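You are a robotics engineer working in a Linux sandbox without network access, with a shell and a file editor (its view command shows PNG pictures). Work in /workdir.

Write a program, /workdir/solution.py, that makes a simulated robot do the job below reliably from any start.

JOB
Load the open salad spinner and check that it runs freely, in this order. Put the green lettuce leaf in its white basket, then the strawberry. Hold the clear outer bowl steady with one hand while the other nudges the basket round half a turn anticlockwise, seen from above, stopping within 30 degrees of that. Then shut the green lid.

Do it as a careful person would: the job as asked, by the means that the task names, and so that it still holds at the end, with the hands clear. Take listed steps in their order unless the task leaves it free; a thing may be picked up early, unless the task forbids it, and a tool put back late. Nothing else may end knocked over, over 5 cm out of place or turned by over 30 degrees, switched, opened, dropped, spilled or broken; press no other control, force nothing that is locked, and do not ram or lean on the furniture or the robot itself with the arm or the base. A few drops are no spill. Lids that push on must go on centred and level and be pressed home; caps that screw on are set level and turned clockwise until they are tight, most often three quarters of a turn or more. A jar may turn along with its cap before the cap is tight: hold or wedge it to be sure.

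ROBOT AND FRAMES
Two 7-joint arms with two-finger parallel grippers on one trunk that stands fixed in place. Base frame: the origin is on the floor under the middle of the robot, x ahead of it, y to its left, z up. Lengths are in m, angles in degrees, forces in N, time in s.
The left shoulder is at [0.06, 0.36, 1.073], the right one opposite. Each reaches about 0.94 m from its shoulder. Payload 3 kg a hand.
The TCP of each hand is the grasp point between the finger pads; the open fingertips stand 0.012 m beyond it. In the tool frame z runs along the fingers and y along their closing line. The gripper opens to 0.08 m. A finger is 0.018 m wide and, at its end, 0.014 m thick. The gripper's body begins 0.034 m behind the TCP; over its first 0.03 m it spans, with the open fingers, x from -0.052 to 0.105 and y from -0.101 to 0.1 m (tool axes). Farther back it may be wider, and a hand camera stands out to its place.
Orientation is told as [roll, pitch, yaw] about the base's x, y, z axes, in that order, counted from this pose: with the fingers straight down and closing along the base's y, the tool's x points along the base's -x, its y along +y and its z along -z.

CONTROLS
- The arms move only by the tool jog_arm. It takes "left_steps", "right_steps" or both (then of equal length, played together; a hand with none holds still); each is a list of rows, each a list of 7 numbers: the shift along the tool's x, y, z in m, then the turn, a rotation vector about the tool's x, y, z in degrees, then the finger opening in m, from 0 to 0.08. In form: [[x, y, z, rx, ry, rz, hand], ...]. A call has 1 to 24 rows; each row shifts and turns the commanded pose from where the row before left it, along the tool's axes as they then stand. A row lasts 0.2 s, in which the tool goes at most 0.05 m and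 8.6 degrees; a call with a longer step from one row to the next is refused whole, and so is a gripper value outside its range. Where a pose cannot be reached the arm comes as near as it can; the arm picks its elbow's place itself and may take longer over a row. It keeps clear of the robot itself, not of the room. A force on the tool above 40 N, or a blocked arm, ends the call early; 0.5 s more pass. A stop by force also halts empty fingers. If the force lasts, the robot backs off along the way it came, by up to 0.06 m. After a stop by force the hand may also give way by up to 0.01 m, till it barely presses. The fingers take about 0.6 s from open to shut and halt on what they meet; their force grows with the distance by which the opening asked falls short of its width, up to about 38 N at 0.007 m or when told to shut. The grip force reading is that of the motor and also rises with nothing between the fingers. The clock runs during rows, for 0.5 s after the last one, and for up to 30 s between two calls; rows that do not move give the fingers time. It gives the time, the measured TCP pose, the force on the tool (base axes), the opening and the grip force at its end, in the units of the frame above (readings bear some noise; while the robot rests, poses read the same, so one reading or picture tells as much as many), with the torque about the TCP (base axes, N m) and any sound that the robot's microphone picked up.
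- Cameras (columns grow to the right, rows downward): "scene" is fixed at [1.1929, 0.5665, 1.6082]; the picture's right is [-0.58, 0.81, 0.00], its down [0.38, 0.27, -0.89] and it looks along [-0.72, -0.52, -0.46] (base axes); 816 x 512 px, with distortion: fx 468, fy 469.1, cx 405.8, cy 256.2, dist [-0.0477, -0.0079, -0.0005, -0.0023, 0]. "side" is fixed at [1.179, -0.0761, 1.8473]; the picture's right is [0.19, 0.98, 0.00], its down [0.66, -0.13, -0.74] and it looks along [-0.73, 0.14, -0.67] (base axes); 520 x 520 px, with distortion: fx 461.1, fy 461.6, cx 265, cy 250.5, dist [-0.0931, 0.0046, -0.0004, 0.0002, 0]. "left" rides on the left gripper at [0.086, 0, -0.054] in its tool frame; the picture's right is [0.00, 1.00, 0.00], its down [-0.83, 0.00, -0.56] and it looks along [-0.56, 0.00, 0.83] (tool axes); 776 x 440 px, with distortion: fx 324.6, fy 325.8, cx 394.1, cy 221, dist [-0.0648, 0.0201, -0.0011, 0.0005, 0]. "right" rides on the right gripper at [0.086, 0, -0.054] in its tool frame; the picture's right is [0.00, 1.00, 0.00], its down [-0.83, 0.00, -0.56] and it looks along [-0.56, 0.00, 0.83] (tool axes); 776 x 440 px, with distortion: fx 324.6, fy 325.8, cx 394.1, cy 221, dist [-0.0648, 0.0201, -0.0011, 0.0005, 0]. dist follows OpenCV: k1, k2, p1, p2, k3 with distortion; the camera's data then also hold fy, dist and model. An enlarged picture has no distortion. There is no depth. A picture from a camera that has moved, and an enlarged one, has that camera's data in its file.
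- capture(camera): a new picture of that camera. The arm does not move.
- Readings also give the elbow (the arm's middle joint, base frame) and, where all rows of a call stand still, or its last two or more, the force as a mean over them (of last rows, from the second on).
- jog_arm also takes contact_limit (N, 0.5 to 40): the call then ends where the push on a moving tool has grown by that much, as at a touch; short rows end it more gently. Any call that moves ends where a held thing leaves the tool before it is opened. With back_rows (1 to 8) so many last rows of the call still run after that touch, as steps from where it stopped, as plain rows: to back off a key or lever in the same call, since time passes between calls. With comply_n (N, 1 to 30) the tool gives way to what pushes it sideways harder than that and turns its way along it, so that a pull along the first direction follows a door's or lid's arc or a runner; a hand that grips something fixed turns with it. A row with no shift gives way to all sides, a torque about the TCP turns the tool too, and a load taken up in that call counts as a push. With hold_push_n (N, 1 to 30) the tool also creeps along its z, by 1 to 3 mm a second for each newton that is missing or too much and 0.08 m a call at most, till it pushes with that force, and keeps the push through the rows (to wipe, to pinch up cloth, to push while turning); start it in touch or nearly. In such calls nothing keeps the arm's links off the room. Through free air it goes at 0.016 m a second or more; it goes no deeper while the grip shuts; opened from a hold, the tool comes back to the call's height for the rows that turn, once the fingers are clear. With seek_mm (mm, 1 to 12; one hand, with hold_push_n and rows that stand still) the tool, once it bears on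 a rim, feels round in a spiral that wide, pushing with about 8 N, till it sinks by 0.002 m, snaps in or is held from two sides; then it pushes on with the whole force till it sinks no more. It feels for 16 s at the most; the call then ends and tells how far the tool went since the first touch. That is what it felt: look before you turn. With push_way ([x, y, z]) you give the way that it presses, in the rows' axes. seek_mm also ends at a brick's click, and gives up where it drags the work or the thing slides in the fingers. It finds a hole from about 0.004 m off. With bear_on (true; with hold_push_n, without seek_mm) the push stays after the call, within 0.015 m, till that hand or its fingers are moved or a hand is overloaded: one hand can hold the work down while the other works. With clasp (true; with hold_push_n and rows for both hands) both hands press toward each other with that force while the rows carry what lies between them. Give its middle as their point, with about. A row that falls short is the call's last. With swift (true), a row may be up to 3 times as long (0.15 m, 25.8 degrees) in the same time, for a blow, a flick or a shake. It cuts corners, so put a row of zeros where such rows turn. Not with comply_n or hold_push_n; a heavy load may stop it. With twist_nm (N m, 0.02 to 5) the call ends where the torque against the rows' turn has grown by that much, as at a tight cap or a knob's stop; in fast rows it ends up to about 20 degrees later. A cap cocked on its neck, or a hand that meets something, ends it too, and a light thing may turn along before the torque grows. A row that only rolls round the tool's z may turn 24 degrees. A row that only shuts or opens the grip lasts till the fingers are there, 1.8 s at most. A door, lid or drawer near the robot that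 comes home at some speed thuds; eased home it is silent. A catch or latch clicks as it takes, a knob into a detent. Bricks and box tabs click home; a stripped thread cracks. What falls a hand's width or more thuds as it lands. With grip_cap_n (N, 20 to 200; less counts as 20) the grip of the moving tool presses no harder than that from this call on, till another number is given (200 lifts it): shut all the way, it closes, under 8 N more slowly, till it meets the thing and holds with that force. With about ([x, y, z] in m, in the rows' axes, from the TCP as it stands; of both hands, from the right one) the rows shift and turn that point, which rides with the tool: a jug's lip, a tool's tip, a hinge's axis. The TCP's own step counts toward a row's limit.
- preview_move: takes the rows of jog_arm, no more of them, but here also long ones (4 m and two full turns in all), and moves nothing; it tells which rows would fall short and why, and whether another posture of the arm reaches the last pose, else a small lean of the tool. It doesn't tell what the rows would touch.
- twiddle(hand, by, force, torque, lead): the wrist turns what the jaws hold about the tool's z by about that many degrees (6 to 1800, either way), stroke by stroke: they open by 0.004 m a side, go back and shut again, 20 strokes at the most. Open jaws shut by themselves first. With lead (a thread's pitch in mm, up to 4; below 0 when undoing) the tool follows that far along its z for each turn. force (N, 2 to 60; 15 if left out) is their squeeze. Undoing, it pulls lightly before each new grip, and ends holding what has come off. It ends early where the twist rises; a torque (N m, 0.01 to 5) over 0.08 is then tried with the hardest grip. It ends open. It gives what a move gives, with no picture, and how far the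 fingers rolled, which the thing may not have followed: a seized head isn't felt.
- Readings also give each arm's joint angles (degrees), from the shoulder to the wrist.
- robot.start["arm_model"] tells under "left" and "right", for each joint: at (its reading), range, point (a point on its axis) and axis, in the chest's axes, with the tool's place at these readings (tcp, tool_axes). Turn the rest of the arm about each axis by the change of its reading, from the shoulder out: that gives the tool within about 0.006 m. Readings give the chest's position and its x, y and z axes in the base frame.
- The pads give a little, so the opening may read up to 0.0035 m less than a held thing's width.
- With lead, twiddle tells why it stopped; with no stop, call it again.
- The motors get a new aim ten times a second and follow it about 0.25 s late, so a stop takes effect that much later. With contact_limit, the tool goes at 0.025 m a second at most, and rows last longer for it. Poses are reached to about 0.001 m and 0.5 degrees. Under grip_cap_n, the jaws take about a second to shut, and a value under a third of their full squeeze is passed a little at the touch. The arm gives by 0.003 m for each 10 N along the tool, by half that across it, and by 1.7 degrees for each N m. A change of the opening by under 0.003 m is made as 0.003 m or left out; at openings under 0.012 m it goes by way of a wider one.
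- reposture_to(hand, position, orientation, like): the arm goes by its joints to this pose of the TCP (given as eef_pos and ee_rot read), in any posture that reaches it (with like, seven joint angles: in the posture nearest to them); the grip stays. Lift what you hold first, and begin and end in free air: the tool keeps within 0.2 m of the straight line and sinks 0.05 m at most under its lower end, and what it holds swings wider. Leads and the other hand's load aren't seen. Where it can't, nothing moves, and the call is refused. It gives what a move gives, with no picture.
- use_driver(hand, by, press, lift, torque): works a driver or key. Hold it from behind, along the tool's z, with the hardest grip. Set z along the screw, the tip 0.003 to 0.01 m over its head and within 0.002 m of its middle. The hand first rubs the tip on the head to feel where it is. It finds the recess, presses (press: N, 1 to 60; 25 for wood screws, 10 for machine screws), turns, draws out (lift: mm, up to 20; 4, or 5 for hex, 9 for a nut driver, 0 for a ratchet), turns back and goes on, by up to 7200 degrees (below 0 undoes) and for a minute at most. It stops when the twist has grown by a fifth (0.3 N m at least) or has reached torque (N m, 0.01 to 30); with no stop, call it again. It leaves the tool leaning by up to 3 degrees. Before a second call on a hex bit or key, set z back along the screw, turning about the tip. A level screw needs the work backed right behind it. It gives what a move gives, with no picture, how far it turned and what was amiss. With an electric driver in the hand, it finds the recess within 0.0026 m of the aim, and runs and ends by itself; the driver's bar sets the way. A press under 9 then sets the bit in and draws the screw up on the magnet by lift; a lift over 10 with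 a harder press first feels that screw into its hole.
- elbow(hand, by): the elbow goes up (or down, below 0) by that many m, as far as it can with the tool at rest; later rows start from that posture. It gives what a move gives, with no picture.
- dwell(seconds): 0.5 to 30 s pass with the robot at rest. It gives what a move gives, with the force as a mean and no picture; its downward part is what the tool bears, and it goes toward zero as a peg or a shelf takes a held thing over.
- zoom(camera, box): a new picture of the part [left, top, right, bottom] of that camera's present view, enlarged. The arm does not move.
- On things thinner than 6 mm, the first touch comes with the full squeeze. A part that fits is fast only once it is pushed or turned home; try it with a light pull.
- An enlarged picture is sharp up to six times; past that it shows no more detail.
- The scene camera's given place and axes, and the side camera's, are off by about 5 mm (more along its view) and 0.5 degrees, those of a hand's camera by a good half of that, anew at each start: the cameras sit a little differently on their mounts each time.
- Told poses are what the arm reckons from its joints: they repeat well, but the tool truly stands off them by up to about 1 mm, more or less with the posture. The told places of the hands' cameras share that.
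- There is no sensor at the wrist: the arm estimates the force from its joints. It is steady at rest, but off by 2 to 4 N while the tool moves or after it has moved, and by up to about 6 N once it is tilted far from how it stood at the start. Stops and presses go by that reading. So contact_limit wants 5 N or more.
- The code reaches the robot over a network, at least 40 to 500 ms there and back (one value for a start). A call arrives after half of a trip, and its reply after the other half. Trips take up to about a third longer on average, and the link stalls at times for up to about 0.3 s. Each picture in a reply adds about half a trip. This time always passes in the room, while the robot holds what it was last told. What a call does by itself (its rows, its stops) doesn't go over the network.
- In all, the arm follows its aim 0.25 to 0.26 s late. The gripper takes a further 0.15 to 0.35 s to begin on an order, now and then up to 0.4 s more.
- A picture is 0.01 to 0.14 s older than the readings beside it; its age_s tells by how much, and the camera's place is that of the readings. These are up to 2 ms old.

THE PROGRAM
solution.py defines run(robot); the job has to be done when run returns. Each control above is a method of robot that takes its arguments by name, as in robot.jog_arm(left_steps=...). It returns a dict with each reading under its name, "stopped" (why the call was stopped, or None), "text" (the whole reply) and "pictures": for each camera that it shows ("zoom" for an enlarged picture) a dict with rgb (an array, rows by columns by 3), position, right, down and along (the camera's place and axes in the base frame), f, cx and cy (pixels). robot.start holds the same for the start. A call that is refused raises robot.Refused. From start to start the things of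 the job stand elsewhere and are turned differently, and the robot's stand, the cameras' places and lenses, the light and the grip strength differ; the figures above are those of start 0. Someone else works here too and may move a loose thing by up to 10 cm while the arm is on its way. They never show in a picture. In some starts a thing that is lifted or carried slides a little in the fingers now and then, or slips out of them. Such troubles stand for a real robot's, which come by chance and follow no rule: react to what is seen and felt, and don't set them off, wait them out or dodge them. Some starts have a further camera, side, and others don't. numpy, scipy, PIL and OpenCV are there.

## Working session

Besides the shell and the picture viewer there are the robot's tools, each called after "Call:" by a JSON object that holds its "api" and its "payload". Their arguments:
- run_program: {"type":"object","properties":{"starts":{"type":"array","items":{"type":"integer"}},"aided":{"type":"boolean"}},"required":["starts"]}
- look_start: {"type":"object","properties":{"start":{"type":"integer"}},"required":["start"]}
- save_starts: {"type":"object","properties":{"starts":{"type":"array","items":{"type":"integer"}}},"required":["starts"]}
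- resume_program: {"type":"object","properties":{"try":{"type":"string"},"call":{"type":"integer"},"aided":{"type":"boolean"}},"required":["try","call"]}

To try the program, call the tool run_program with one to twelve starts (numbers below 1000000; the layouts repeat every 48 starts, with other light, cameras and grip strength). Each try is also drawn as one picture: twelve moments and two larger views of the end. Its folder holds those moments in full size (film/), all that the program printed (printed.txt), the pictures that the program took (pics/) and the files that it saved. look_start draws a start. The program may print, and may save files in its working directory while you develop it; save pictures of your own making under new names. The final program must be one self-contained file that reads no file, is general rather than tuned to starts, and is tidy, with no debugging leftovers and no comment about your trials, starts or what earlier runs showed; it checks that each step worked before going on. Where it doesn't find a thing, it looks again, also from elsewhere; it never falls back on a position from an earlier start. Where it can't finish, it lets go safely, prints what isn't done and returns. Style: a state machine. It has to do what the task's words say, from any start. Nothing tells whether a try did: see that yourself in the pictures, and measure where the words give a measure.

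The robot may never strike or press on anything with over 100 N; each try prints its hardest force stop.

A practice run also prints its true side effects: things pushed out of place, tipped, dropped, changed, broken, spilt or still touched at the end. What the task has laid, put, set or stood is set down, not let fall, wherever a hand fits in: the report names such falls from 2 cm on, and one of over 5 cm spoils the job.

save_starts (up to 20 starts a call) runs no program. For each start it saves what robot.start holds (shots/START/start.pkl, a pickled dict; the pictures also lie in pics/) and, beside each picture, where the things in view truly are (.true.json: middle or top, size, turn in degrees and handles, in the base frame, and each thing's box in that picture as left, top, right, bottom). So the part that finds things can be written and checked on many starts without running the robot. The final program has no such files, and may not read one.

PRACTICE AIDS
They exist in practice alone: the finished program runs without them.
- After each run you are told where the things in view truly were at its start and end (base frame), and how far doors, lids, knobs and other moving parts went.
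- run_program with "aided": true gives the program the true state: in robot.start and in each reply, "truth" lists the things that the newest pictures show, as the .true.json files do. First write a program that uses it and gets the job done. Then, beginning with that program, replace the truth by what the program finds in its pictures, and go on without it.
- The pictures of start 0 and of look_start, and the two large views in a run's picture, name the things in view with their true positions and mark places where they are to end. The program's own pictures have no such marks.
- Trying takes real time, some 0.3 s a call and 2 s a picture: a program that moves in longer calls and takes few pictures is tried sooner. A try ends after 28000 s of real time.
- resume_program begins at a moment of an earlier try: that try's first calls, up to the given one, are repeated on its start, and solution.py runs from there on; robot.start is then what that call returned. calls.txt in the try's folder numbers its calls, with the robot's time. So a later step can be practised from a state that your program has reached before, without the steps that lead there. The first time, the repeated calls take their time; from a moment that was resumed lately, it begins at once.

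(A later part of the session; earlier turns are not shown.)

```bash
cd /workdir && cat src/f_job.py
```

```text
# ---------------------------------------------------------------- the job

OTHER = {"left": "right", "right": "left"}
TOUCH = 6.0                           # N: what stops a guarded move
GENTLE = 1.2                          # N: a grip that holds the food, well short of denting it
FAINT = 0.8                           # N: the least grip force that tells of something between the fingers
LEEWAY = 0.05                         # how far a hand that takes food may at first reach past what is known to be free
LEEWAY_STEP = 0.005
PATIENCE = 20                         # how often a state may be entered, for each food and after them
LOOKOUTS = [(hand, outward) for outward in (0, -30, 35) for hand in HANDS]
SURROUNDINGS = np.array([(0, 0.25, 0), (0, -0.25, 0), (0, 0.45, 0), (0, -0.45, 0), (-0.2, 0, 0), (0.2, 0, 0)])


class Job:
    """A state machine: each state does one step, checks it, and gives the next state."""

    def __init__(self, robot):
        self.rig = Rig(robot)
        self.rng = np.random.default_rng(0)
        self.views = self.rig.first_views
        self.spinner = None
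        self.lying = {}               # where each food was last seen on the counter
        self.clear_spots = []         # places on the counter that are known to be free of other things
        self.grasp = None             # the plan by which the food in hand was taken
        self.load = ()                # spheres round that food (tool frame)
        self.holder = None            # the hand on the bowl's rim
        self.next_plan = None         # what one state has planned for the next
        self.way_out = {}             # for each hand that is among things, the poses that lead out
        self.loaded = []
        self.contents = self.contents_at_first = None
        self.turned = 0.0
        self.leeway = LEEWAY          # shrinks after a bump, and grows with each attempt that fails

    def run(self):
        state, visits = self.survey, Counter()
        while state:
            visits[state, self.food] += 1
            if visits[state, self.food] > PATIENCE:
                state = self.give_up
            dev_state(self, state)  # dev
            try:
                state = state()
            except (Trouble, self.rig.robot.Refused) as trouble:
                print(f"{state.__name__}: {trouble}")
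                state = None if state == self.give_up else self.recover
        undone = [f"putting the {food.name} in the basket" for food in (LEAF, BERRY) if food not in self.loaded]
        undone += ["turning the basket"] * self.needs_turn + ["shutting the lid"] * (not self.lid_shut)
        print("Not done: " + ", ".join(undone) + "." if undone else "The job is done.")
        dev_end(self)  # dev

    @property
    def food(self):
        """The food whose turn it is."""
        return next((food for food in (LEAF, BERRY) if food not in self.loaded), None)

    @property
    def needs_turn(self):
        return bool(abs(self.turned - np.pi) > rad(15))

    @property
    def lid_shut(self):
        return self.spinner is not None and self.spinner.lid < rad(20)

    # ------------------------------------------------------------ moving

    def world(self, hand, other_postures=None, without=None):
        other = self.rig.arms[OTHER[hand]]
        outline = other.outline(self.rig.posture(other.hand) if other_postures is None else other_postures)
        lying = [ball for food, seen in self.lying.items() if food is not without for ball in food.balls(seen)]
        return World(self.rig.arms[hand], outline, self.spinner, lying, self.clear_spots)

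    def plan(self, hand, move, beside=None, present=None, without=None):
        """The best plan for a move, with the other arm at rest or in the postures beside."""
        world = self.world(hand, resting(self.rig.arms[OTHER[hand]]) if beside is None else beside, without)
        plan = search(world, move, self.rig.posture(hand) if present is None else present, self.rng)
        dev_plan(plan, move)  # dev
        return plan

    def adapt(self, plan, move, tolerance, without=None):
        """A plan like this one that suits the move as it now is, and the posture that the arm has taken."""
        world, present = self.world(plan.hand, without=without), self.rig.posture(plan.hand)
        same = assess(world, move, plan.numbers[None], present[None], present, 8)[0]
        if same.fault > plan.fault + tolerance:
            same = min(same, refine(world, move, [same], present, self.rng, spread=0.03), key=lambda plan: plan.rank)
        if not same.usable or same.cost > plan.cost + 1:
            same = min(same, search(world, move, present, self.rng), key=lambda plan: plan.rank)
        dev_plan(same, move)  # dev
        return same

    def travel(self, hand, goal):
        """Take an arm through free air to a posture."""
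        arm, start = self.rig.arms[hand], self.rig.posture(hand)
        if effort(goal - start) < 0.02:
            return
        load = self.load if self.carries(hand) else ()
        chain = route(self.world(hand), start, goal, self.rng, self.rig.opening[hand], load)
        if chain is None:
            raise Trouble(f"no clear way for the {hand} arm")
        for a, b in zip(chain, chain[1:]):
            stops = np.linspace(a, b, int(effort(b - a) / 0.8) + 2)
            for before, after in zip(stops, stops[1:]):
                if norm(arm.outline(self.rig.posture(hand)) - arm.outline(before)).max() > 0.05:
                    raise Trouble(f"the {hand} arm took another posture")
                self.rig.swing(hand, after)
                self.check_load()

    def park(self, hand):
        self.travel(hand, resting(self.rig.arms[hand]))

    def begin(self, plan, make_move, look, without=None):
        """Go to a plan's start and look from there, till what is seen no longer changes it much.  Gives the plan."""
        for tolerance in (0.001, 0.001, 0.002, 0.004):
            if not plan.usable:
                raise Trouble(f"the {plan.hand} hand has no room for it")
            self.travel(plan.hand, plan.postures[0])
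            look(plan.hand)
            plan = self.adapt(plan, make_move(), tolerance, without)
            if plan.usable and effort(plan.postures[0] - self.rig.posture(plan.hand)) < 0.1:
                return plan
        raise Trouble("the plan does not settle")

    def enter(self, plan, first, last, short=0.0):
        """Go along a part of a plan, noting the way back.  A touch may stop the hand that much short of its end."""
        positions, rots = plan.positions[:last + 1], plan.rots[:last + 1]
        why = self.rig.jog(plan.hand, positions[first:], rots[first:], contact_limit=TOUCH)
        left = norm(positions - self.rig.told[plan.hand][0])
        passed = max(np.argmin(left), 1)
        self.way_out[plan.hand] = positions[passed - 1::-1], rots[passed - 1::-1]
        if why and left[-1] > short:
            stray = self.world(plan.hand).stray(*self.rig.arms[plan.hand].spheres(self.rig.posture(plan.hand), HULL))
            self.leeway = max(stray - 0.035, 0.0)
            raise Trouble(why)

    def withdraw(self, hand):
        """Back a hand out along the way it came."""
        if hand in self.way_out:
            positions, rots = self.way_out.pop(hand)
            why = self.rig.jog(hand, positions, rots, step=0.015)
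            if why and SLIP in why:
                reached = np.argmin(norm(positions - self.rig.told[hand][0]))
                why = self.rig.jog(hand, positions[reached:], rots[reached:], contact_limit=TOUCH)
            if why:
                raise Trouble(why)

    def let_go(self, hand):
        self.rig.grip(hand, self.rig.gap(hand) + 0.012)
        if self.carries(hand):
            self.grasp = None
        self.withdraw(hand)

    def carries(self, hand):
        return self.grasp is not None and self.grasp.hand == hand

    def squeeze(self, hand, food, load):
        """Close on soft food till a light touch holds it: each try backs off, and ends a millimetre narrower."""
        aim = min(food.width + np.abs(load[:, 1]).max() + 0.002, self.rig.opening[hand] - 3 * JAW_STEP - 0.0005)
        for _ in range(60):
            self.rig.grip(hand, aim + 2 * JAW_STEP)
            while (before := self.rig.gap(hand)) > aim + JAW_STEP - 0.0005:
                if self.rig.narrow(hand) > GENTLE or before - self.rig.gap(hand) < JAW_STEP - 0.0007:
                    return
            aim = self.rig.gap(hand) - 0.001
            if aim < 0.8 * food.width:
                break
        raise Trouble(f"the {food.name} is not between the fingers")

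    def still_carries(self):
        """Whether the food is in hand: by touch, or else by sight."""
        hand = self.grasp.hand
        if self.rig.read(hand, "grasp_force") < FAINT:
            if not between_fingers(self.rig.view(hand), self.food, *self.rig.pose(hand)):
                self.grasp = None
        return self.grasp is not None

    def check_load(self):
        if self.grasp and not self.still_carries():
            raise Trouble(f"the {self.food.name} has slipped out")

    def check_pinch(self, *_):
        if not 0.001 < self.rig.gap(self.holder) < 0.008:
            raise Trouble("the bowl is not held")

    # ------------------------------------------------------------ looking

    def look_at(self, target, distances, slant):
        """A picture of a place, from whichever hand can get one."""
        for hand in sorted(HANDS, key=lambda hand: norm(self.rig.pose(hand)[0] - target)):
            plan = self.plan(hand, looking(target, self.spinner, distances, slant))
            if plan.rank < 8:
                self.park(OTHER[hand])
                self.travel(hand, plan.postures[0])
                return self.rig.view(hand)
        return None

    def set_spinner(self, spinner):
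        if spinner is None:
            raise Trouble("the spinner is not where it was")
        self.spinner = spinner
        dev_spinner(spinner)  # dev

    def check_ring(self, hand):
        self.set_spinner(centre_on_ring(self.rig.view(hand), self.spinner))

    def check_tab(self, hand):
        """Set the lid's place right from a close picture.  Failing that, see from afar that it is still there."""
        seen = face_by_lid(self.rig.view(hand), self.spinner)
        if seen or not any(face_by_lid(view, self.spinner) for view in self.rig.fixed_views()):
            self.set_spinner(seen)

    def check_food(self, hand):
        """Set the food's place right from a close picture."""
        food, before = self.food, self.lying[self.food]
        seen = [s for s in sightings(self.rig.view(hand), food, self.spinner)
                if norm(s.position - before.position) < 0.15]
        if not seen:
            raise Trouble(f"the {food.name} is not where it was")
        seen = max(seen, key=lambda s: s.weight)
        turned = wrap(2 * (seen.axis - before.axis)) / 2
        self.note(food, replace(seen, axis=before.axis + turned * (abs(turned) > 0.4 * food.askew)))

    def note(self, food, seen):
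        before = self.lying.get(food)
        if before and not seen.axis_known and norm(seen.position - before.position) < 0.01:
            seen = replace(seen, axis=before.axis, axis_known=before.axis_known)
        self.lying[food] = seen
        self.clear_spots.append(seen.position)
        dev_food(food, seen)  # dev

    # ------------------------------------------------------------ states

    def survey(self):
        """Find the spinner, and the food as far as it shows."""
        known = self.spinner
        for hand, outward in [(None, None)] + LOOKOUTS:
            if hand:
                self.park(OTHER[hand])
                self.travel(hand, resting(self.rig.arms[hand], outward))
                self.views.append(self.rig.view(hand))
            spinner, score = find_spinner(self.views, known)
            dev_print("    spinner score %.2f" % score)  # dev
            if known and spinner.is_like(known):
                self.set_spinner(known)
                break
            if score > 0.5 or self.spinner is None:
                self.set_spinner(spinner)
            if score > 1.4:
                break
        else:
            self.spinner = known or self.spinner
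            raise Trouble("the spinner is nowhere to be seen")
        self.lying = {}
        for food in (LEAF, BERRY):
            if food not in self.loaded and not (self.grasp and food is self.food):
                seen = find_food(self.views, food, self.spinner)
                if seen and seen.eyes > 1:
                    self.note(food, seen)
        return self.choose()

    def choose(self):
        """The state for the first step that is still to do."""
        if self.lid_shut:
            return self.give_up if self.food or self.needs_turn else self.retire
        if self.grasp:
            return self.place
        if self.food:
            return self.pick if self.food in self.lying else self.seek
        if not self.contents:
            return self.inspect
        return self.hold if self.needs_turn else self.shut

    def seek(self):
        """Look for the food from above: in the basket, where it seems to lie, and all round the spinner."""
        food, views = self.food, []
        self.inspect()
        if self.food is not food:
            return self.choose()
        hint = find_food(self.views, food, self.spinner)
        spots = sorted(self.spinner.centre + COUNTER_Z * Z + SURROUNDINGS, key=self.spinner.to_lid)
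        for target in ([hint.position] if hint else []) + spots:
            views += filter(None, [self.look_at(target, (0.4, 0.55), rad(35))])
            seen = find_food(views, food, self.spinner)
            if seen and seen.weight > 0.5:
                self.note(food, seen)
                return self.pick
        raise Trouble(f"the {food.name} is nowhere to be seen")

    def grasping(self):
        return grasping(self.food, self.lying[self.food], self.leeway)

    def as_held(self, grasp):
        """Spheres round the food that a grasp takes, in the tool frame."""
        balls = self.food.balls(self.lying[self.food])
        return np.c_[(balls[:, :3] - grasp.positions[-1]) @ grasp.rots[-1], balls[:, 3]]

    def placing(self, load):
        taken = [self.contents.length_of(food) for food in self.loaded if self.contents.holds(food)]
        return placing(self.food, load, self.spinner, taken)

    def pick(self):
        """Take the food with the hand that can best take it and put it in."""
        food, options = self.food, []
        for hand in sorted(HANDS, key=lambda hand: norm(self.rig.arms[hand].shoulder - self.lying[food].position)):
            grasp = self.plan(hand, self.grasping(), without=food)
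            if grasp.usable:
                place = self.plan(hand, self.placing(self.as_held(grasp)), present=grasp.postures[0], without=food)
                options.append((grasp, place))
                if sum(plan.rank for plan in options[-1]) < 6:
                    break
        if not options:
            print(f"pick: the {food.name} seems out of reach")
            self.leeway += LEEWAY_STEP
            return self.seek
        grasp, place = min(options, key=lambda pair: 2 * pair[0].rank + pair[1].rank)
        hand = grasp.hand
        self.park(OTHER[hand])
        self.rig.grip(hand, self.grasping().opening)
        grasp = self.begin(grasp, self.grasping, self.check_food, food)
        aim = self.lying[food]
        self.enter(grasp, 0, 3)
        self.check_food(hand)
        if food.has_moved(aim, self.lying[food]):
            raise Trouble(f"the {food.name} has been moved")
        self.enter(grasp, 4, 5, short=0.004)
        self.squeeze(hand, food, self.as_held(grasp))
        self.grasp, self.load, self.next_plan = grasp, self.as_held(grasp), place
        del self.lying[food]
        self.withdraw(hand)
        self.check_load()
        return self.place

    def place(self):
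        """Lower the food into the basket and let go of it there."""
        hand = self.grasp.hand
        plan, self.next_plan = self.next_plan or self.plan(hand, self.placing(self.load)), None
        plan = self.begin(plan, lambda: self.placing(self.load), self.check_ring)
        self.enter(plan, 0, 6, short=0.015)
        dev_view(self.rig, hand)  # dev
        self.let_go(hand)
        self.leeway = LEEWAY
        return self.inspect

    def inspect(self):
        """Look into the basket: what lies in it, and how far it has gone round."""
        view = self.look_at(self.spinner.centre + FLOOR_Z * Z, (0.28, 0.42), rad(22))
        self.set_spinner(view and centre_on_ring(view, self.spinner))
        self.set_spinner(face_by_lid(view, self.spinner) or self.spinner)
        self.contents = Contents(view, self.spinner)
        self.loaded = [food for food in (LEAF, BERRY) if food in self.loaded or self.contents.holds(food)]
        if not self.food:
            self.contents_at_first = self.contents_at_first or self.contents
            self.turned = self.contents.turned_since(self.contents_at_first, self.turned)
        dev_contents(self, self.contents)  # dev
        return self.choose()

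    def plan_both(self, holder):
        """Plans for one hand to hold the bowl and the other to nudge the basket, clear of each other."""
        hands, moves, samples = (holder, OTHER[holder]), (holding(self.spinner), nudging(self.spinner)), []
        for hand, move in zip(hands, moves):
            world = self.world(hand, resting(self.rig.arms[OTHER[hand]]))
            samples.append(sample(world, move, self.rig.posture(hand), self.rng)[:250])
        nudgers = np.array([self.rig.arms[hands[1]].outline(plan.postures[[2, 5]]) for plan in samples[1]])
        costs = np.array([plan.cost + 150 * plan.fault for plan in samples[1]])

        def together(hold):
            outline = self.rig.arms[holder].outline(hold.postures[-1])
            room = (to_spheres(nudgers[..., :3], outline) - nudgers[..., 3]).min(1)
            return hold.cost + 150 * hold.fault + (costs + 80 * (0.05 - room).clip(0)).min()

        nudge = self.plan(hands[1], moves[1], min(samples[0], key=together).postures[-1])
        return self.plan(holder, moves[0], nudge.postures[[0, 2, 5]]), nudge

    def pairings(self):
        """Pairs of plans for holding and nudging: the likeliest, and then one for each place on the rim."""
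        yield min(map(self.plan_both, HANDS), key=joint_rank)
        holds = [self.plan(hand, holding(self.spinner, FLAT * np.array([flat + 0.1, flat + 0.9])))
                 for hand in HANDS for flat in range(1, 11)]
        for hold in self.rng.permutation([hold for hold in holds if hold.fault < 0.001]):
            yield hold, self.plan(OTHER[hold.hand], nudging(self.spinner), hold.postures[-1])

    def hold(self):
        """Pinch the rim of the outer bowl."""
        options = []
        for pair in self.pairings():
            options.append(pair)
            if all(plan.sound for plan in pair):
                break
        hold, nudge = min(options, key=joint_rank)
        self.holder, self.next_plan = hold.hand, nudge
        self.park(nudge.hand)
        self.rig.grip(hold.hand, holding(self.spinner).opening)
        hold = self.begin(hold, lambda: holding(self.spinner), self.check_ring)
        self.enter(hold, 0, 3, short=0.002)
        self.rig.grip(hold.hand, 0.0)
        self.check_pinch()
        return self.nudge

    def nudge(self):
        """Feel for the basket's ring, and take it round in short strokes by what is missing of half a turn."""
        hand, self.contents = self.next_plan.hand, None
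        self.rig.grip(hand, 0.0)
        plan = self.begin(self.next_plan, lambda: nudging(self.spinner), self.check_pinch)
        self.enter(plan, 0, 1)
        self.way_out[hand] = plan.positions[1::-1], plan.rots[1::-1]
        spot, rot = plan.positions[2], plan.rots[2]
        touched = self.rig.jog(hand, [spot - 0.008 * Z], [rot], step=0.002, contact_limit=5)
        height = self.rig.told[hand][0][2] - spot[2]
        if not touched or height > 0.004:
            raise Trouble("the basket's ring was not felt")
        self.rig.move(hand, [spot + 0.012 * Z], [rot])
        spot = spot + (min(height, 0.001) - 0.0012) * Z
        count = int(abs(np.pi - self.turned) / STROKE + 0.9)
        stroke = (np.pi - self.turned) / count
        swings = turn(Z, STROKE / 2 + stroke * np.linspace(-0.5, 0.5, 11))
        arc, rots = self.spinner.centre + swings @ (spot - self.spinner.centre), swings @ rot
        for _ in range(count):
            self.rig.move(hand, arc[[5, 0, 0, 0, 0]] + np.outer((0.012, 0.012, 0.003, 0, 0), Z), rots[[5, 0, 0, 0, 0]])
            self.turned += stroke
            self.rig.move(hand, arc, rots)
            self.rig.move(hand, arc[-1] + np.outer((0.003, 0.012), Z), rots[[-1, -1]])
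            self.check_pinch()
        self.next_plan = None
        self.withdraw(hand)
        self.park(hand)
        self.let_go(self.holder)
        return self.inspect

    def shutting(self):
        return shutting(self.spinner, (0.0, rad(40)))

    def shut(self):
        """Lead the lid down by its tab, and ease it home."""
        plan = min((self.plan(hand, self.shutting()) for hand in HANDS), key=lambda plan: plan.rank)
        hand = plan.hand
        self.park(OTHER[hand])
        self.rig.grip(hand, self.shutting().opening)
        plan = self.begin(plan, self.shutting, self.check_tab)
        self.enter(plan, 0, 2)
        self.rig.grip(hand, TAB_WIDTH + 0.004)
        if self.rig.grip(hand, TAB_WIDTH - 0.002) < 2:
            raise Trouble("the lid's tab is not between the fingers")
        dev_view(self.rig, hand)  # dev
        if not self.rig.jog(hand, plan.positions[3:-2], plan.rots[3:-2], step=0.012):
            dev_view(self.rig, hand)  # dev
            self.rig.jog(hand, [plan.positions[-2] - 0.005 * Z], [plan.rots[-2]], step=0.003, contact_limit=TOUCH)
        dev_view(self.rig, hand)  # dev
        position, rot = self.rig.told[hand]
        self.way_out[hand] = [position - 0.05 * rot[:, 2]], [rot]
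        self.spinner = replace(self.spinner, lid=0.0)
        self.let_go(hand)
        return self.check_lid

    def check_lid(self):
        views = self.rig.fixed_views() + [self.rig.view(hand) for hand in HANDS]
        self.spinner = replace(self.spinner, lid=lid_angle(views, self.spinner))
        view = self.look_at(self.spinner.centre + HINGE_Z * Z, (0.3, 0.45), rad(45))
        self.spinner = replace(self.spinner, lid=lid_angle(views + [view] * bool(view), self.spinner))
        dev_print("    lid angle", np.degrees(self.spinner.lid))  # dev
        return self.choose()

    def retire(self):
        for hand in HANDS:
            self.park(hand)

    def free_hands(self):
        """Get the hands out of whatever they were doing.  Food that is held stays in hand."""
        self.next_plan = None
        for hand in reversed(list(self.way_out)):
            if self.carries(hand) and self.still_carries():
                self.withdraw(hand)
            else:
                self.let_go(hand)
        if self.grasp:
            self.still_carries()

    def recover(self):
        """Free the hands and take stock again."""
        self.free_hands()
        self.leeway += LEEWAY_STEP
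        if self.spinner.lid < rad(45):
            return self.check_lid
        self.views = self.rig.fixed_views() + [self.rig.view(hand) for hand in HANDS]
        return self.survey

    def give_up(self):
        """Put back what is in hand, and clear away."""
        self.free_hands()
        if self.grasp:
            self.travel(self.grasp.hand, self.grasp.postures[0])
            self.enter(self.grasp, 0, 5, short=0.03)
            self.let_go(self.grasp.hand)
        return self.retire()


def run(robot):
    Job(robot).run()
```

```bash
cd /workdir && cat src/d_moves.py src/e_rig.py src/z_dev.py
```

```text
# ---------------------------------------------------------------- the moves

CAMERA_PLACE = np.array([0.086, 0, -0.0545])
CAMERA_LEAN = rad(34.2)               # of a hand camera's view from the tool's z
ALL_ROUND = (-3.6, 3.6)
STROKE = rad(30)
TAB_GRIP, TAB_RISE = 0.275, 0.003     # where the fingers take the tab: from the hinge, and toward the lid's top


def posed(yaw, pitch=0.0, roll=0.0):
    """Fingers down, then leant about their closing line (pitch) and across it (roll), then turned."""
    return turn(Z, yaw) @ turn(Y, pitch) @ turn(X, roll) @ FINGERS_DOWN


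def lowest_corner(rot, width):
    """How far fingertips that span this width reach below the TCP."""
    return np.abs(rot[..., 2, :]) @ (FINGER_HALF, width / 2, FINGERTIP)


def looking(target, spinner, distances, slant):
    """Aim the hand's camera at a target, with a clear line of sight."""
    def path(bearing, tilt, yaw, distance):
        rot = turn(Z, bearing) @ turn(Y, tilt) @ posed(yaw - bearing, CAMERA_LEAN)
        back = apply(turn(Z, bearing) @ turn(Y, tilt), Z)
        sight = target + distance[:, None, None] * np.linspace(0.2, 1, 14)[:, None] * back[:, None]
        blocked = (0.04 - spinner.to_lid(sight).min(1)).clip(0)
        position = sight[:, -1] - rot @ CAMERA_PLACE
        return position[:, None], rot[:, None], 1.5 * (tilt / slant) ** 2 + 150 * blocked + 3 * (1 + rot[:, 2, 2])
    return Move(path, [ALL_ROUND, (0, slant), ALL_ROUND, distances], 0.08)


def grasping(food, seen, leeway):
    """Come down on food that lies on the counter, with the fingers to either side of its length.

    A grip far off square tends to squeeze the food out, so it is allowed only once much leeway has not helped.
    """
    opening, limit = min(food.length + 0.025, 0.08), rad(45) + 10 * max(leeway - 0.08, 0)

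    def path(yaw, pitch, roll, shift, *detour):
        off = seen.axis_known * wrap(2 * yaw) / 2
        rot = posed(seen.axis + yaw - off + off.clip(-limit, limit), pitch, roll)
        position = seen.position + shift[:, None] * heading(seen.axis) - 0.005 * rot[..., 2]
        position[:, 2] = np.maximum(position[:, 2], COUNTER_Z + 0.0015 + lowest_corner(rot, opening + 0.028))
        leg = apply(rot, np.stack(detour, -1) - 0.075 * Z)
        leg[:, 2] = leg[:, 2].clip(0)
        hover = -0.035 * rot[..., 2]
        hover[:, 2] = hover[:, 2].clip(food.height + 0.008)
        positions = (position[:, None] + np.array([1, 0.66, 0.33, 0, 0, 0])[:, None] * leg[:, None]
                     + np.array([1, 1, 1, 1, 0.5, 0])[:, None] * hover[:, None])
        cost = ((pitch / lean) ** 2 + (roll / rad(12)) ** 2 + (shift / 0.002) ** 2 + (off / food.askew) ** 2
                + (norm(np.stack(detour, -1)) / 0.06) ** 2)
        return positions, np.repeat(rot[:, None], 6, 1), cost
    lean, roll, shift = (rad(28), 0.0, 0.008) if food is LEAF else (rad(45), rad(12), 0.0)
    bounds = [ALL_ROUND, (-rad(70), rad(70)), (-roll, roll), (-shift, shift), (-0.05, 0.06), (-0.07, 0.07), (0, 0.05)]
    return Move(path, bounds, opening, touches="counter", leeway=leeway)


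def placing(food, load, spinner, taken=()):
    """Reach as deep into the basket as the hand fits, near its middle and beside what lies there."""
    length = unit(load[-1, :3] - load[0, :3])

    def path(yaw, pitch, roll, along, across, height):
        rot = posed(yaw, pitch, roll)
        position = spinner.centre + apply(turn(Z, yaw), np.stack([along, across + 0.096 * roll, height], -1))
        drop = (position + 0.006 * rot[..., 2]) * (1, 1, 0)
        off = norm(drop - spinner.centre)
        cost = 90 * (height - 0.955).clip(0) + 200 * (off - (0.04 if food is LEAF else 0.028)).clip(0)
        if food is LEAF:
            cost = cost + 40 * (0.028 - off).clip(0) + (rot[:, 2] @ length / 0.65) ** 4
        for a, b in taken:
            cost = cost + 40 * (0.04 - to_segment(drop, a, b)).clip(0)
        lift = np.linspace(1, 0, 7)[:, None] ** 1.5 * (RIM_Z + 0.035 + food.reach - height)[:, None, None] * Z
        return position[:, None] + lift, np.repeat(rot[:, None], 7, 1), cost
    bounds = [ALL_ROUND, (-rad(48), rad(48)), (-rad(30), rad(30)), (-0.055, 0.055), (-0.025, 0.025), (0.95, 1.035)]
    return Move(path, bounds, food.width + 0.012, load)


def holding(spinner, asides=ALL_ROUND):
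    """Pinch the bowl's rim square on one of its flats, so that it is not twisted, and above the basket's ring."""
    def path(aside, flip, pitch):
        bearing = spinner.facing + FLAT * (aside // FLAT + 0.5)
        rot = turn(Z, bearing) @ turn(Y, WALL_LEAN) @ posed(np.where(flip > 0, np.pi / 2, -np.pi / 2), pitch)
        above = lowest_corner(rot, 0.0)[:, None] - 0.006
        position = spinner.centre + (RIM_R + np.tan(WALL_LEAN) * above) * heading(bearing) + (RIM_Z + above) * Z
        positions = position[:, None] - np.array([[0.07], [0.045], [0.02], [0]]) * rot[:, None, :, 2]
        return positions, np.repeat(rot[:, None], 4, 1), (pitch / rad(20)) ** 2
    return Move(path, [asides, (-1, 1), (-rad(35), rad(35))], 0.018, touches="bowl")


def nudging(spinner):
    """Rest the shut fingertips on the basket's ring and take it along, anticlockwise."""
    def path(bearing, yaw, lean, sway):
        bearings = bearing[:, None] + STROKE * np.array([-0.5, -0.5, -0.5, -0.17, 0.17, 0.5, 0.5])
        local = turn(Y, lean) @ turn(X, sway) @ posed(yaw)
        tip = FINGERTIP * local[..., 2]
        width = np.abs(local[:, 0, :2]) @ (FINGER_HALF, 0.014)
        offset = (RING_R - (width - 0.006).clip(0) / 2)[:, None] * X - tip
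        offset[:, 2] = RING_TOP + lowest_corner(local, 0.028)
        positions = spinner.centre + apply(turn(Z, bearings), offset[:, None])
        positions[..., 2] += (0.06, 0.015, 0, 0, 0, 0, 0.015)
        return positions, turn(Z, bearings) @ local[:, None], (lean / rad(12)) ** 2 + (sway / rad(25)) ** 2
    return Move(path, [ALL_ROUND, ALL_ROUND, (-rad(20), rad(20)), (-rad(40), rad(40))], 0.0, touches="bowl")


def shutting(spinner, ends):
    """Take the lid's tab by its side edges and lead it down; the pads swivel on it as the hand's angle changes."""
    share = np.r_[0, 0, np.linspace(0, 1, 10), 1]
    backed = np.r_[0.06, 0.03, np.zeros(10), 0.05][:, None]

    def lid(end, *_):
        return spinner.lid + share * (end - spinner.lid)[:, None]

    def path(end, flip, first, middle, last, roll):
        hinge, radial, lateral, top = spinner.frame(lid(end))
        swivel = first[:, None] + share * (last - first)[:, None] + 4 * share * (1 - share) * middle[:, None]
        back = np.cos(swivel)[..., None] * top + np.sin(swivel)[..., None] * radial
        closing = np.where(flip > 0, 1, -1)[:, None, None] * lateral + 0 * back
        rots = np.stack([np.cross(back, closing), closing, -back], -1) @ turn(X, roll)[:, None]
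        cost = (10 * (end - ends[0]) + 1.0 * (end > ends[0] + 0.01) + 0.3 * np.abs(np.diff(swivel)).sum(1)
                + 50 * (np.abs(swivel - rad(90)).max(1) - rad(125)).clip(0) + (roll / rad(8)) ** 2)
        return hinge + TAB_GRIP * radial + TAB_RISE * top - backed * rots[..., 2], rots, cost
    bounds = [ends, (-1, 1), (-rad(35), rad(215)), (-rad(45), rad(45)), (-rad(35), rad(215)), (-rad(12), rad(12))]
    return Move(path, bounds, TAB_WIDTH + 0.02, touches="lid", lid=lid)


def resting(arm, outward=55):
    """A high posture, turned by so many degrees to the arm's own side."""
    return rad([arm.senses[0] * arm.side * outward, -25, 0, 82, 0, 122, 0])


# ---------------------------------------------------------------- the robot

JAW_STEP = 0.003                      # the fingers make no smaller steps
SLIP = "held thing left"              # in the reason for a stop; it also comes where a light grip only slackens


def degrees_between(rot, other):
    """The turn from one rotation to another, as a rotation vector in the first one's axes."""
    return Rotation.from_matrix(rot.T @ other).as_rotvec(degrees=True)


class Rig:
    """The robot, with its newest readings and what its hands were last told."""

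    def __init__(self, robot):
        self.robot, self.readings = robot, robot.start
        pictures = robot.start["pictures"]
        self.arms = {hand: Arm(hand, robot.start) for hand in HANDS}
        self.told = {hand: self.pose(hand) for hand in HANDS}
        self.opening = {hand: min(self.gap(hand), 0.08) for hand in HANDS}
        self.mounts = {hand: mount_error(pictures[hand], *self.pose(hand)) for hand in HANDS}
        self.fixed_cameras = [camera for camera in pictures if camera not in HANDS]
        self.first_views = [self.view_of(camera, picture) for camera, picture in pictures.items()]

    def read(self, hand, name):
        return np.array(self.readings[f"{hand}_{name}"], float)[()]

    def pose(self, hand):
        rot = Rotation.from_euler("xyz", self.read(hand, "ee_rot"), degrees=True).as_matrix()
        return self.read(hand, "eef_pos"), rot @ FINGERS_DOWN

    def gap(self, hand):
        return self.read(hand, "finger_gap")

    def posture(self, hand):
        return rad(self.read(hand, "joint angles"))

    def view_of(self, camera, picture):
        if camera in HANDS:
            return View(picture, self.pose(camera)[1] @ self.mounts[camera])
        return View(picture, fixed=True)

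    def view(self, camera):
        reply = self.robot.capture(camera=camera)
        dev_truth(reply)  # dev
        return self.view_of(camera, reply["pictures"][camera])

    def fixed_views(self):
        return [self.view(camera) for camera in self.fixed_cameras]

    def call(self, hand, goal, control, /, **arguments):
        """Run a control that takes a hand to a pose.  Gives why it did not get there, or None."""
        self.readings = getattr(self.robot, control)(**arguments)
        position, rot = self.pose(hand)
        off = norm(position - goal[0]) + 0.0017 * norm(degrees_between(rot, goal[1]))
        why = self.readings["stopped"] or (f"the {hand} hand fell short" if off > 0.012 else None)
        self.told[hand] = (position, rot) if why else goal
        dev_call(self, hand, control, goal, arguments)  # dev
        return why

    def jog(self, hand, positions, rots, step=0.025, **options):
        """Take a hand along straight lines through these poses.  Gives why it stopped, or None."""
        here, facing = self.told[hand]
        rows = []
        for position, rot in zip(positions, rots):
            count = int(max(norm(position - here) / step, norm(degrees_between(facing, rot)) / 5)) + 1
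            for left in range(count, 0, -1):
                shift = ((position - here) @ facing / left).round(4)
                swing = (degrees_between(facing, rot) / left).round(1)
                here, facing = here + facing @ shift, facing @ Rotation.from_rotvec(swing, degrees=True).as_matrix()
                rows.append(([*shift.tolist(), *swing.tolist(), self.opening[hand]], (here, facing)))
        for first in range(0, len(rows), 24):
            steps, poses = zip(*rows[first:first + 24])
            why = self.call(hand, poses[-1], "jog_arm", **{f"{hand}_steps": list(steps)}, **options)
            if why:
                return why
        return None

    def move(self, hand, positions, rots, **options):
        """As jog, where nothing should stop the hand."""
        why = self.jog(hand, positions, rots, **options)
        if why:
            raise Trouble(why)

    def grip(self, hand, opening):
        """Set the fingers' opening, with the grip capped as low as it goes.  Gives the grip force."""
        self.opening[hand] = float(np.clip(opening, 0, 0.08))
        rows = [[0.0] * 6 + [self.opening[hand]]] * 3
        self.call(hand, self.told[hand], "jog_arm", grip_cap_n=20, **{f"{hand}_steps": rows})
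        return self.read(hand, "grasp_force")

    def narrow(self, hand):
        """Close the fingers by their smallest step, which a slightly smaller order is rounded up to.

        Gives the grip force: where there is any, as a mean of several readings.
        """
        forces = [self.grip(hand, self.gap(hand) - JAW_STEP + 0.0004)]
        while 0.4 < np.mean(forces) < 2.5 and len(forces) < 5:
            self.readings = self.robot.dwell(seconds=0.5)
            forces.append(self.read(hand, "grasp_force"))
        dev_print("        forces", *forces) if len(forces) > 1 else 0  # dev
        return np.mean(forces)

    def swing(self, hand, q, retries=3):
        """Take an arm to a nearby posture by a straight joint move: in halves if refused, and on after a slip."""
        position, rot = self.arms[hand].pose(q)
        orientation = Rotation.from_matrix(rot @ FINGERS_DOWN).as_euler("xyz", degrees=True)
        try:
            why = self.call(hand, (position, rot), "reposture_to", hand=hand, position=position.tolist(),
                            orientation=orientation.tolist(), like=np.degrees(q).tolist())
        except self.robot.Refused:
            dev_print("    REFUSED swing")  # dev
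            if not retries:
                raise
            self.swing(hand, (self.posture(hand) + q) / 2, retries - 1)
            return self.swing(hand, q, retries - 1)
        if why and SLIP in why and retries:
            self.swing(hand, q, retries - 1)
        elif why:
            raise Trouble(why)


np.set_printoptions(precision=4, suppress=True, linewidth=220)
_T = {}; _LOG = []
def dev_print(*a): print(*a)
def dev_state(job, state):
    if not _T: dev_truth(job.rig.robot.start)
    _LOG.append(state.__name__); print('STATE', state.__name__, job.rig.readings['time_s'])
def dev_end(job):
    print(' ' * 1900); print('STATES', ' '.join(s for s in _LOG if s != 'choose'), )
def dev_truth(reply):
    th = {t['name']: t for t in reply.get('truth', []) if 'top' not in t}
    out = []
    for k, t in th.items():
        if k in ('lettuce leaf', 'strawberry', 'salad spinner'): v = (t['centre'], t['yaw'], t['tilt'])
        elif k in ('salad spinner basket', 'salad spinner lid'): v = t['now']
        else: continue
        if k not in _T or _T[k]['v'] != v: out.append('%s %s' % (k.split()[-1], v))
        _T[k] = dict(t, v=v)
    if out: print('        truth', ' | '.join(out))
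def dev_spinner(sp):
    if 'salad spinner basket' in _T and 'salad spinner lid' in _T:
        c = np.array(_T['salad spinner basket']['pivot']); h = np.array(_T['salad spinner lid']['pivot']) - c
        print('    spinner', sp.centre[:2], '%.1f' % np.degrees(sp.facing), 'ERR', ((sp.centre - c)[:2] * 1000).round(1), '%.1f' % np.degrees(wrap(sp.facing - np.arctan2(h[1], h[0]))))
    else: print('    spinner', sp.centre[:2], '%.1f' % np.degrees(sp.facing))
def dev_food(food, seen):
    t = _T.get(food.name)
    print('    food', food.name, seen.position[:2], '%.0f w %.2f eyes %d' % (np.degrees(seen.axis), seen.weight, seen.eyes),
          *(['ERR', ((seen.position - t['centre'])[:2] * 1000).round(1), '%.0f' % (np.degrees(wrap(2 * (seen.axis - rad(t['yaw'] + 90)))) / 2)] if t else []))
def dev_contents(job, c):
    print('    contents', ['%.2f' % m.sum() for m in c.maps.values()], 'turned %.0f' % np.degrees(job.turned), 'true', _T.get('salad spinner basket', {}).get('now'))
def dev_view(rig, hand):
    rig.view(hand)
def dev_call(rig, hand, control, goal, arguments):
    r = rig.readings; p, R = rig.pose(hand)
    extra = [l for l in r['text'].split('\n') if 'heard' in l or 'reach' in l]
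    print('      %6.1f %s %s at %s off %s F %s gap %.4f/%.4f %.1f N' % (r['time_s'], hand, control[:6], p, ((p - goal[0]) * 1000).round(1), rig.read(hand, 'wrist_force'),
          r[hand + '_finger_gap'], rig.opening[hand], r[hand + '_grasp_force']), (r['stopped'] or '')[:90], *extra)
    if control == 'reposture_to' and np.abs(np.array(arguments['like']) - rig.read(hand, 'joint angles')).max() > 8:
        print('    POSTURE asked', np.round(arguments['like']), 'got', rig.read(hand, 'joint angles').round())
def dev_plan(plan, move):
    print('    plan', move.path.__qualname__.split('.')[0], plan.hand, 'cost %.2f fault %.4f' % (plan.cost, plan.fault), plan.numbers.round(3), np.degrees(plan.postures[0]).round())
```

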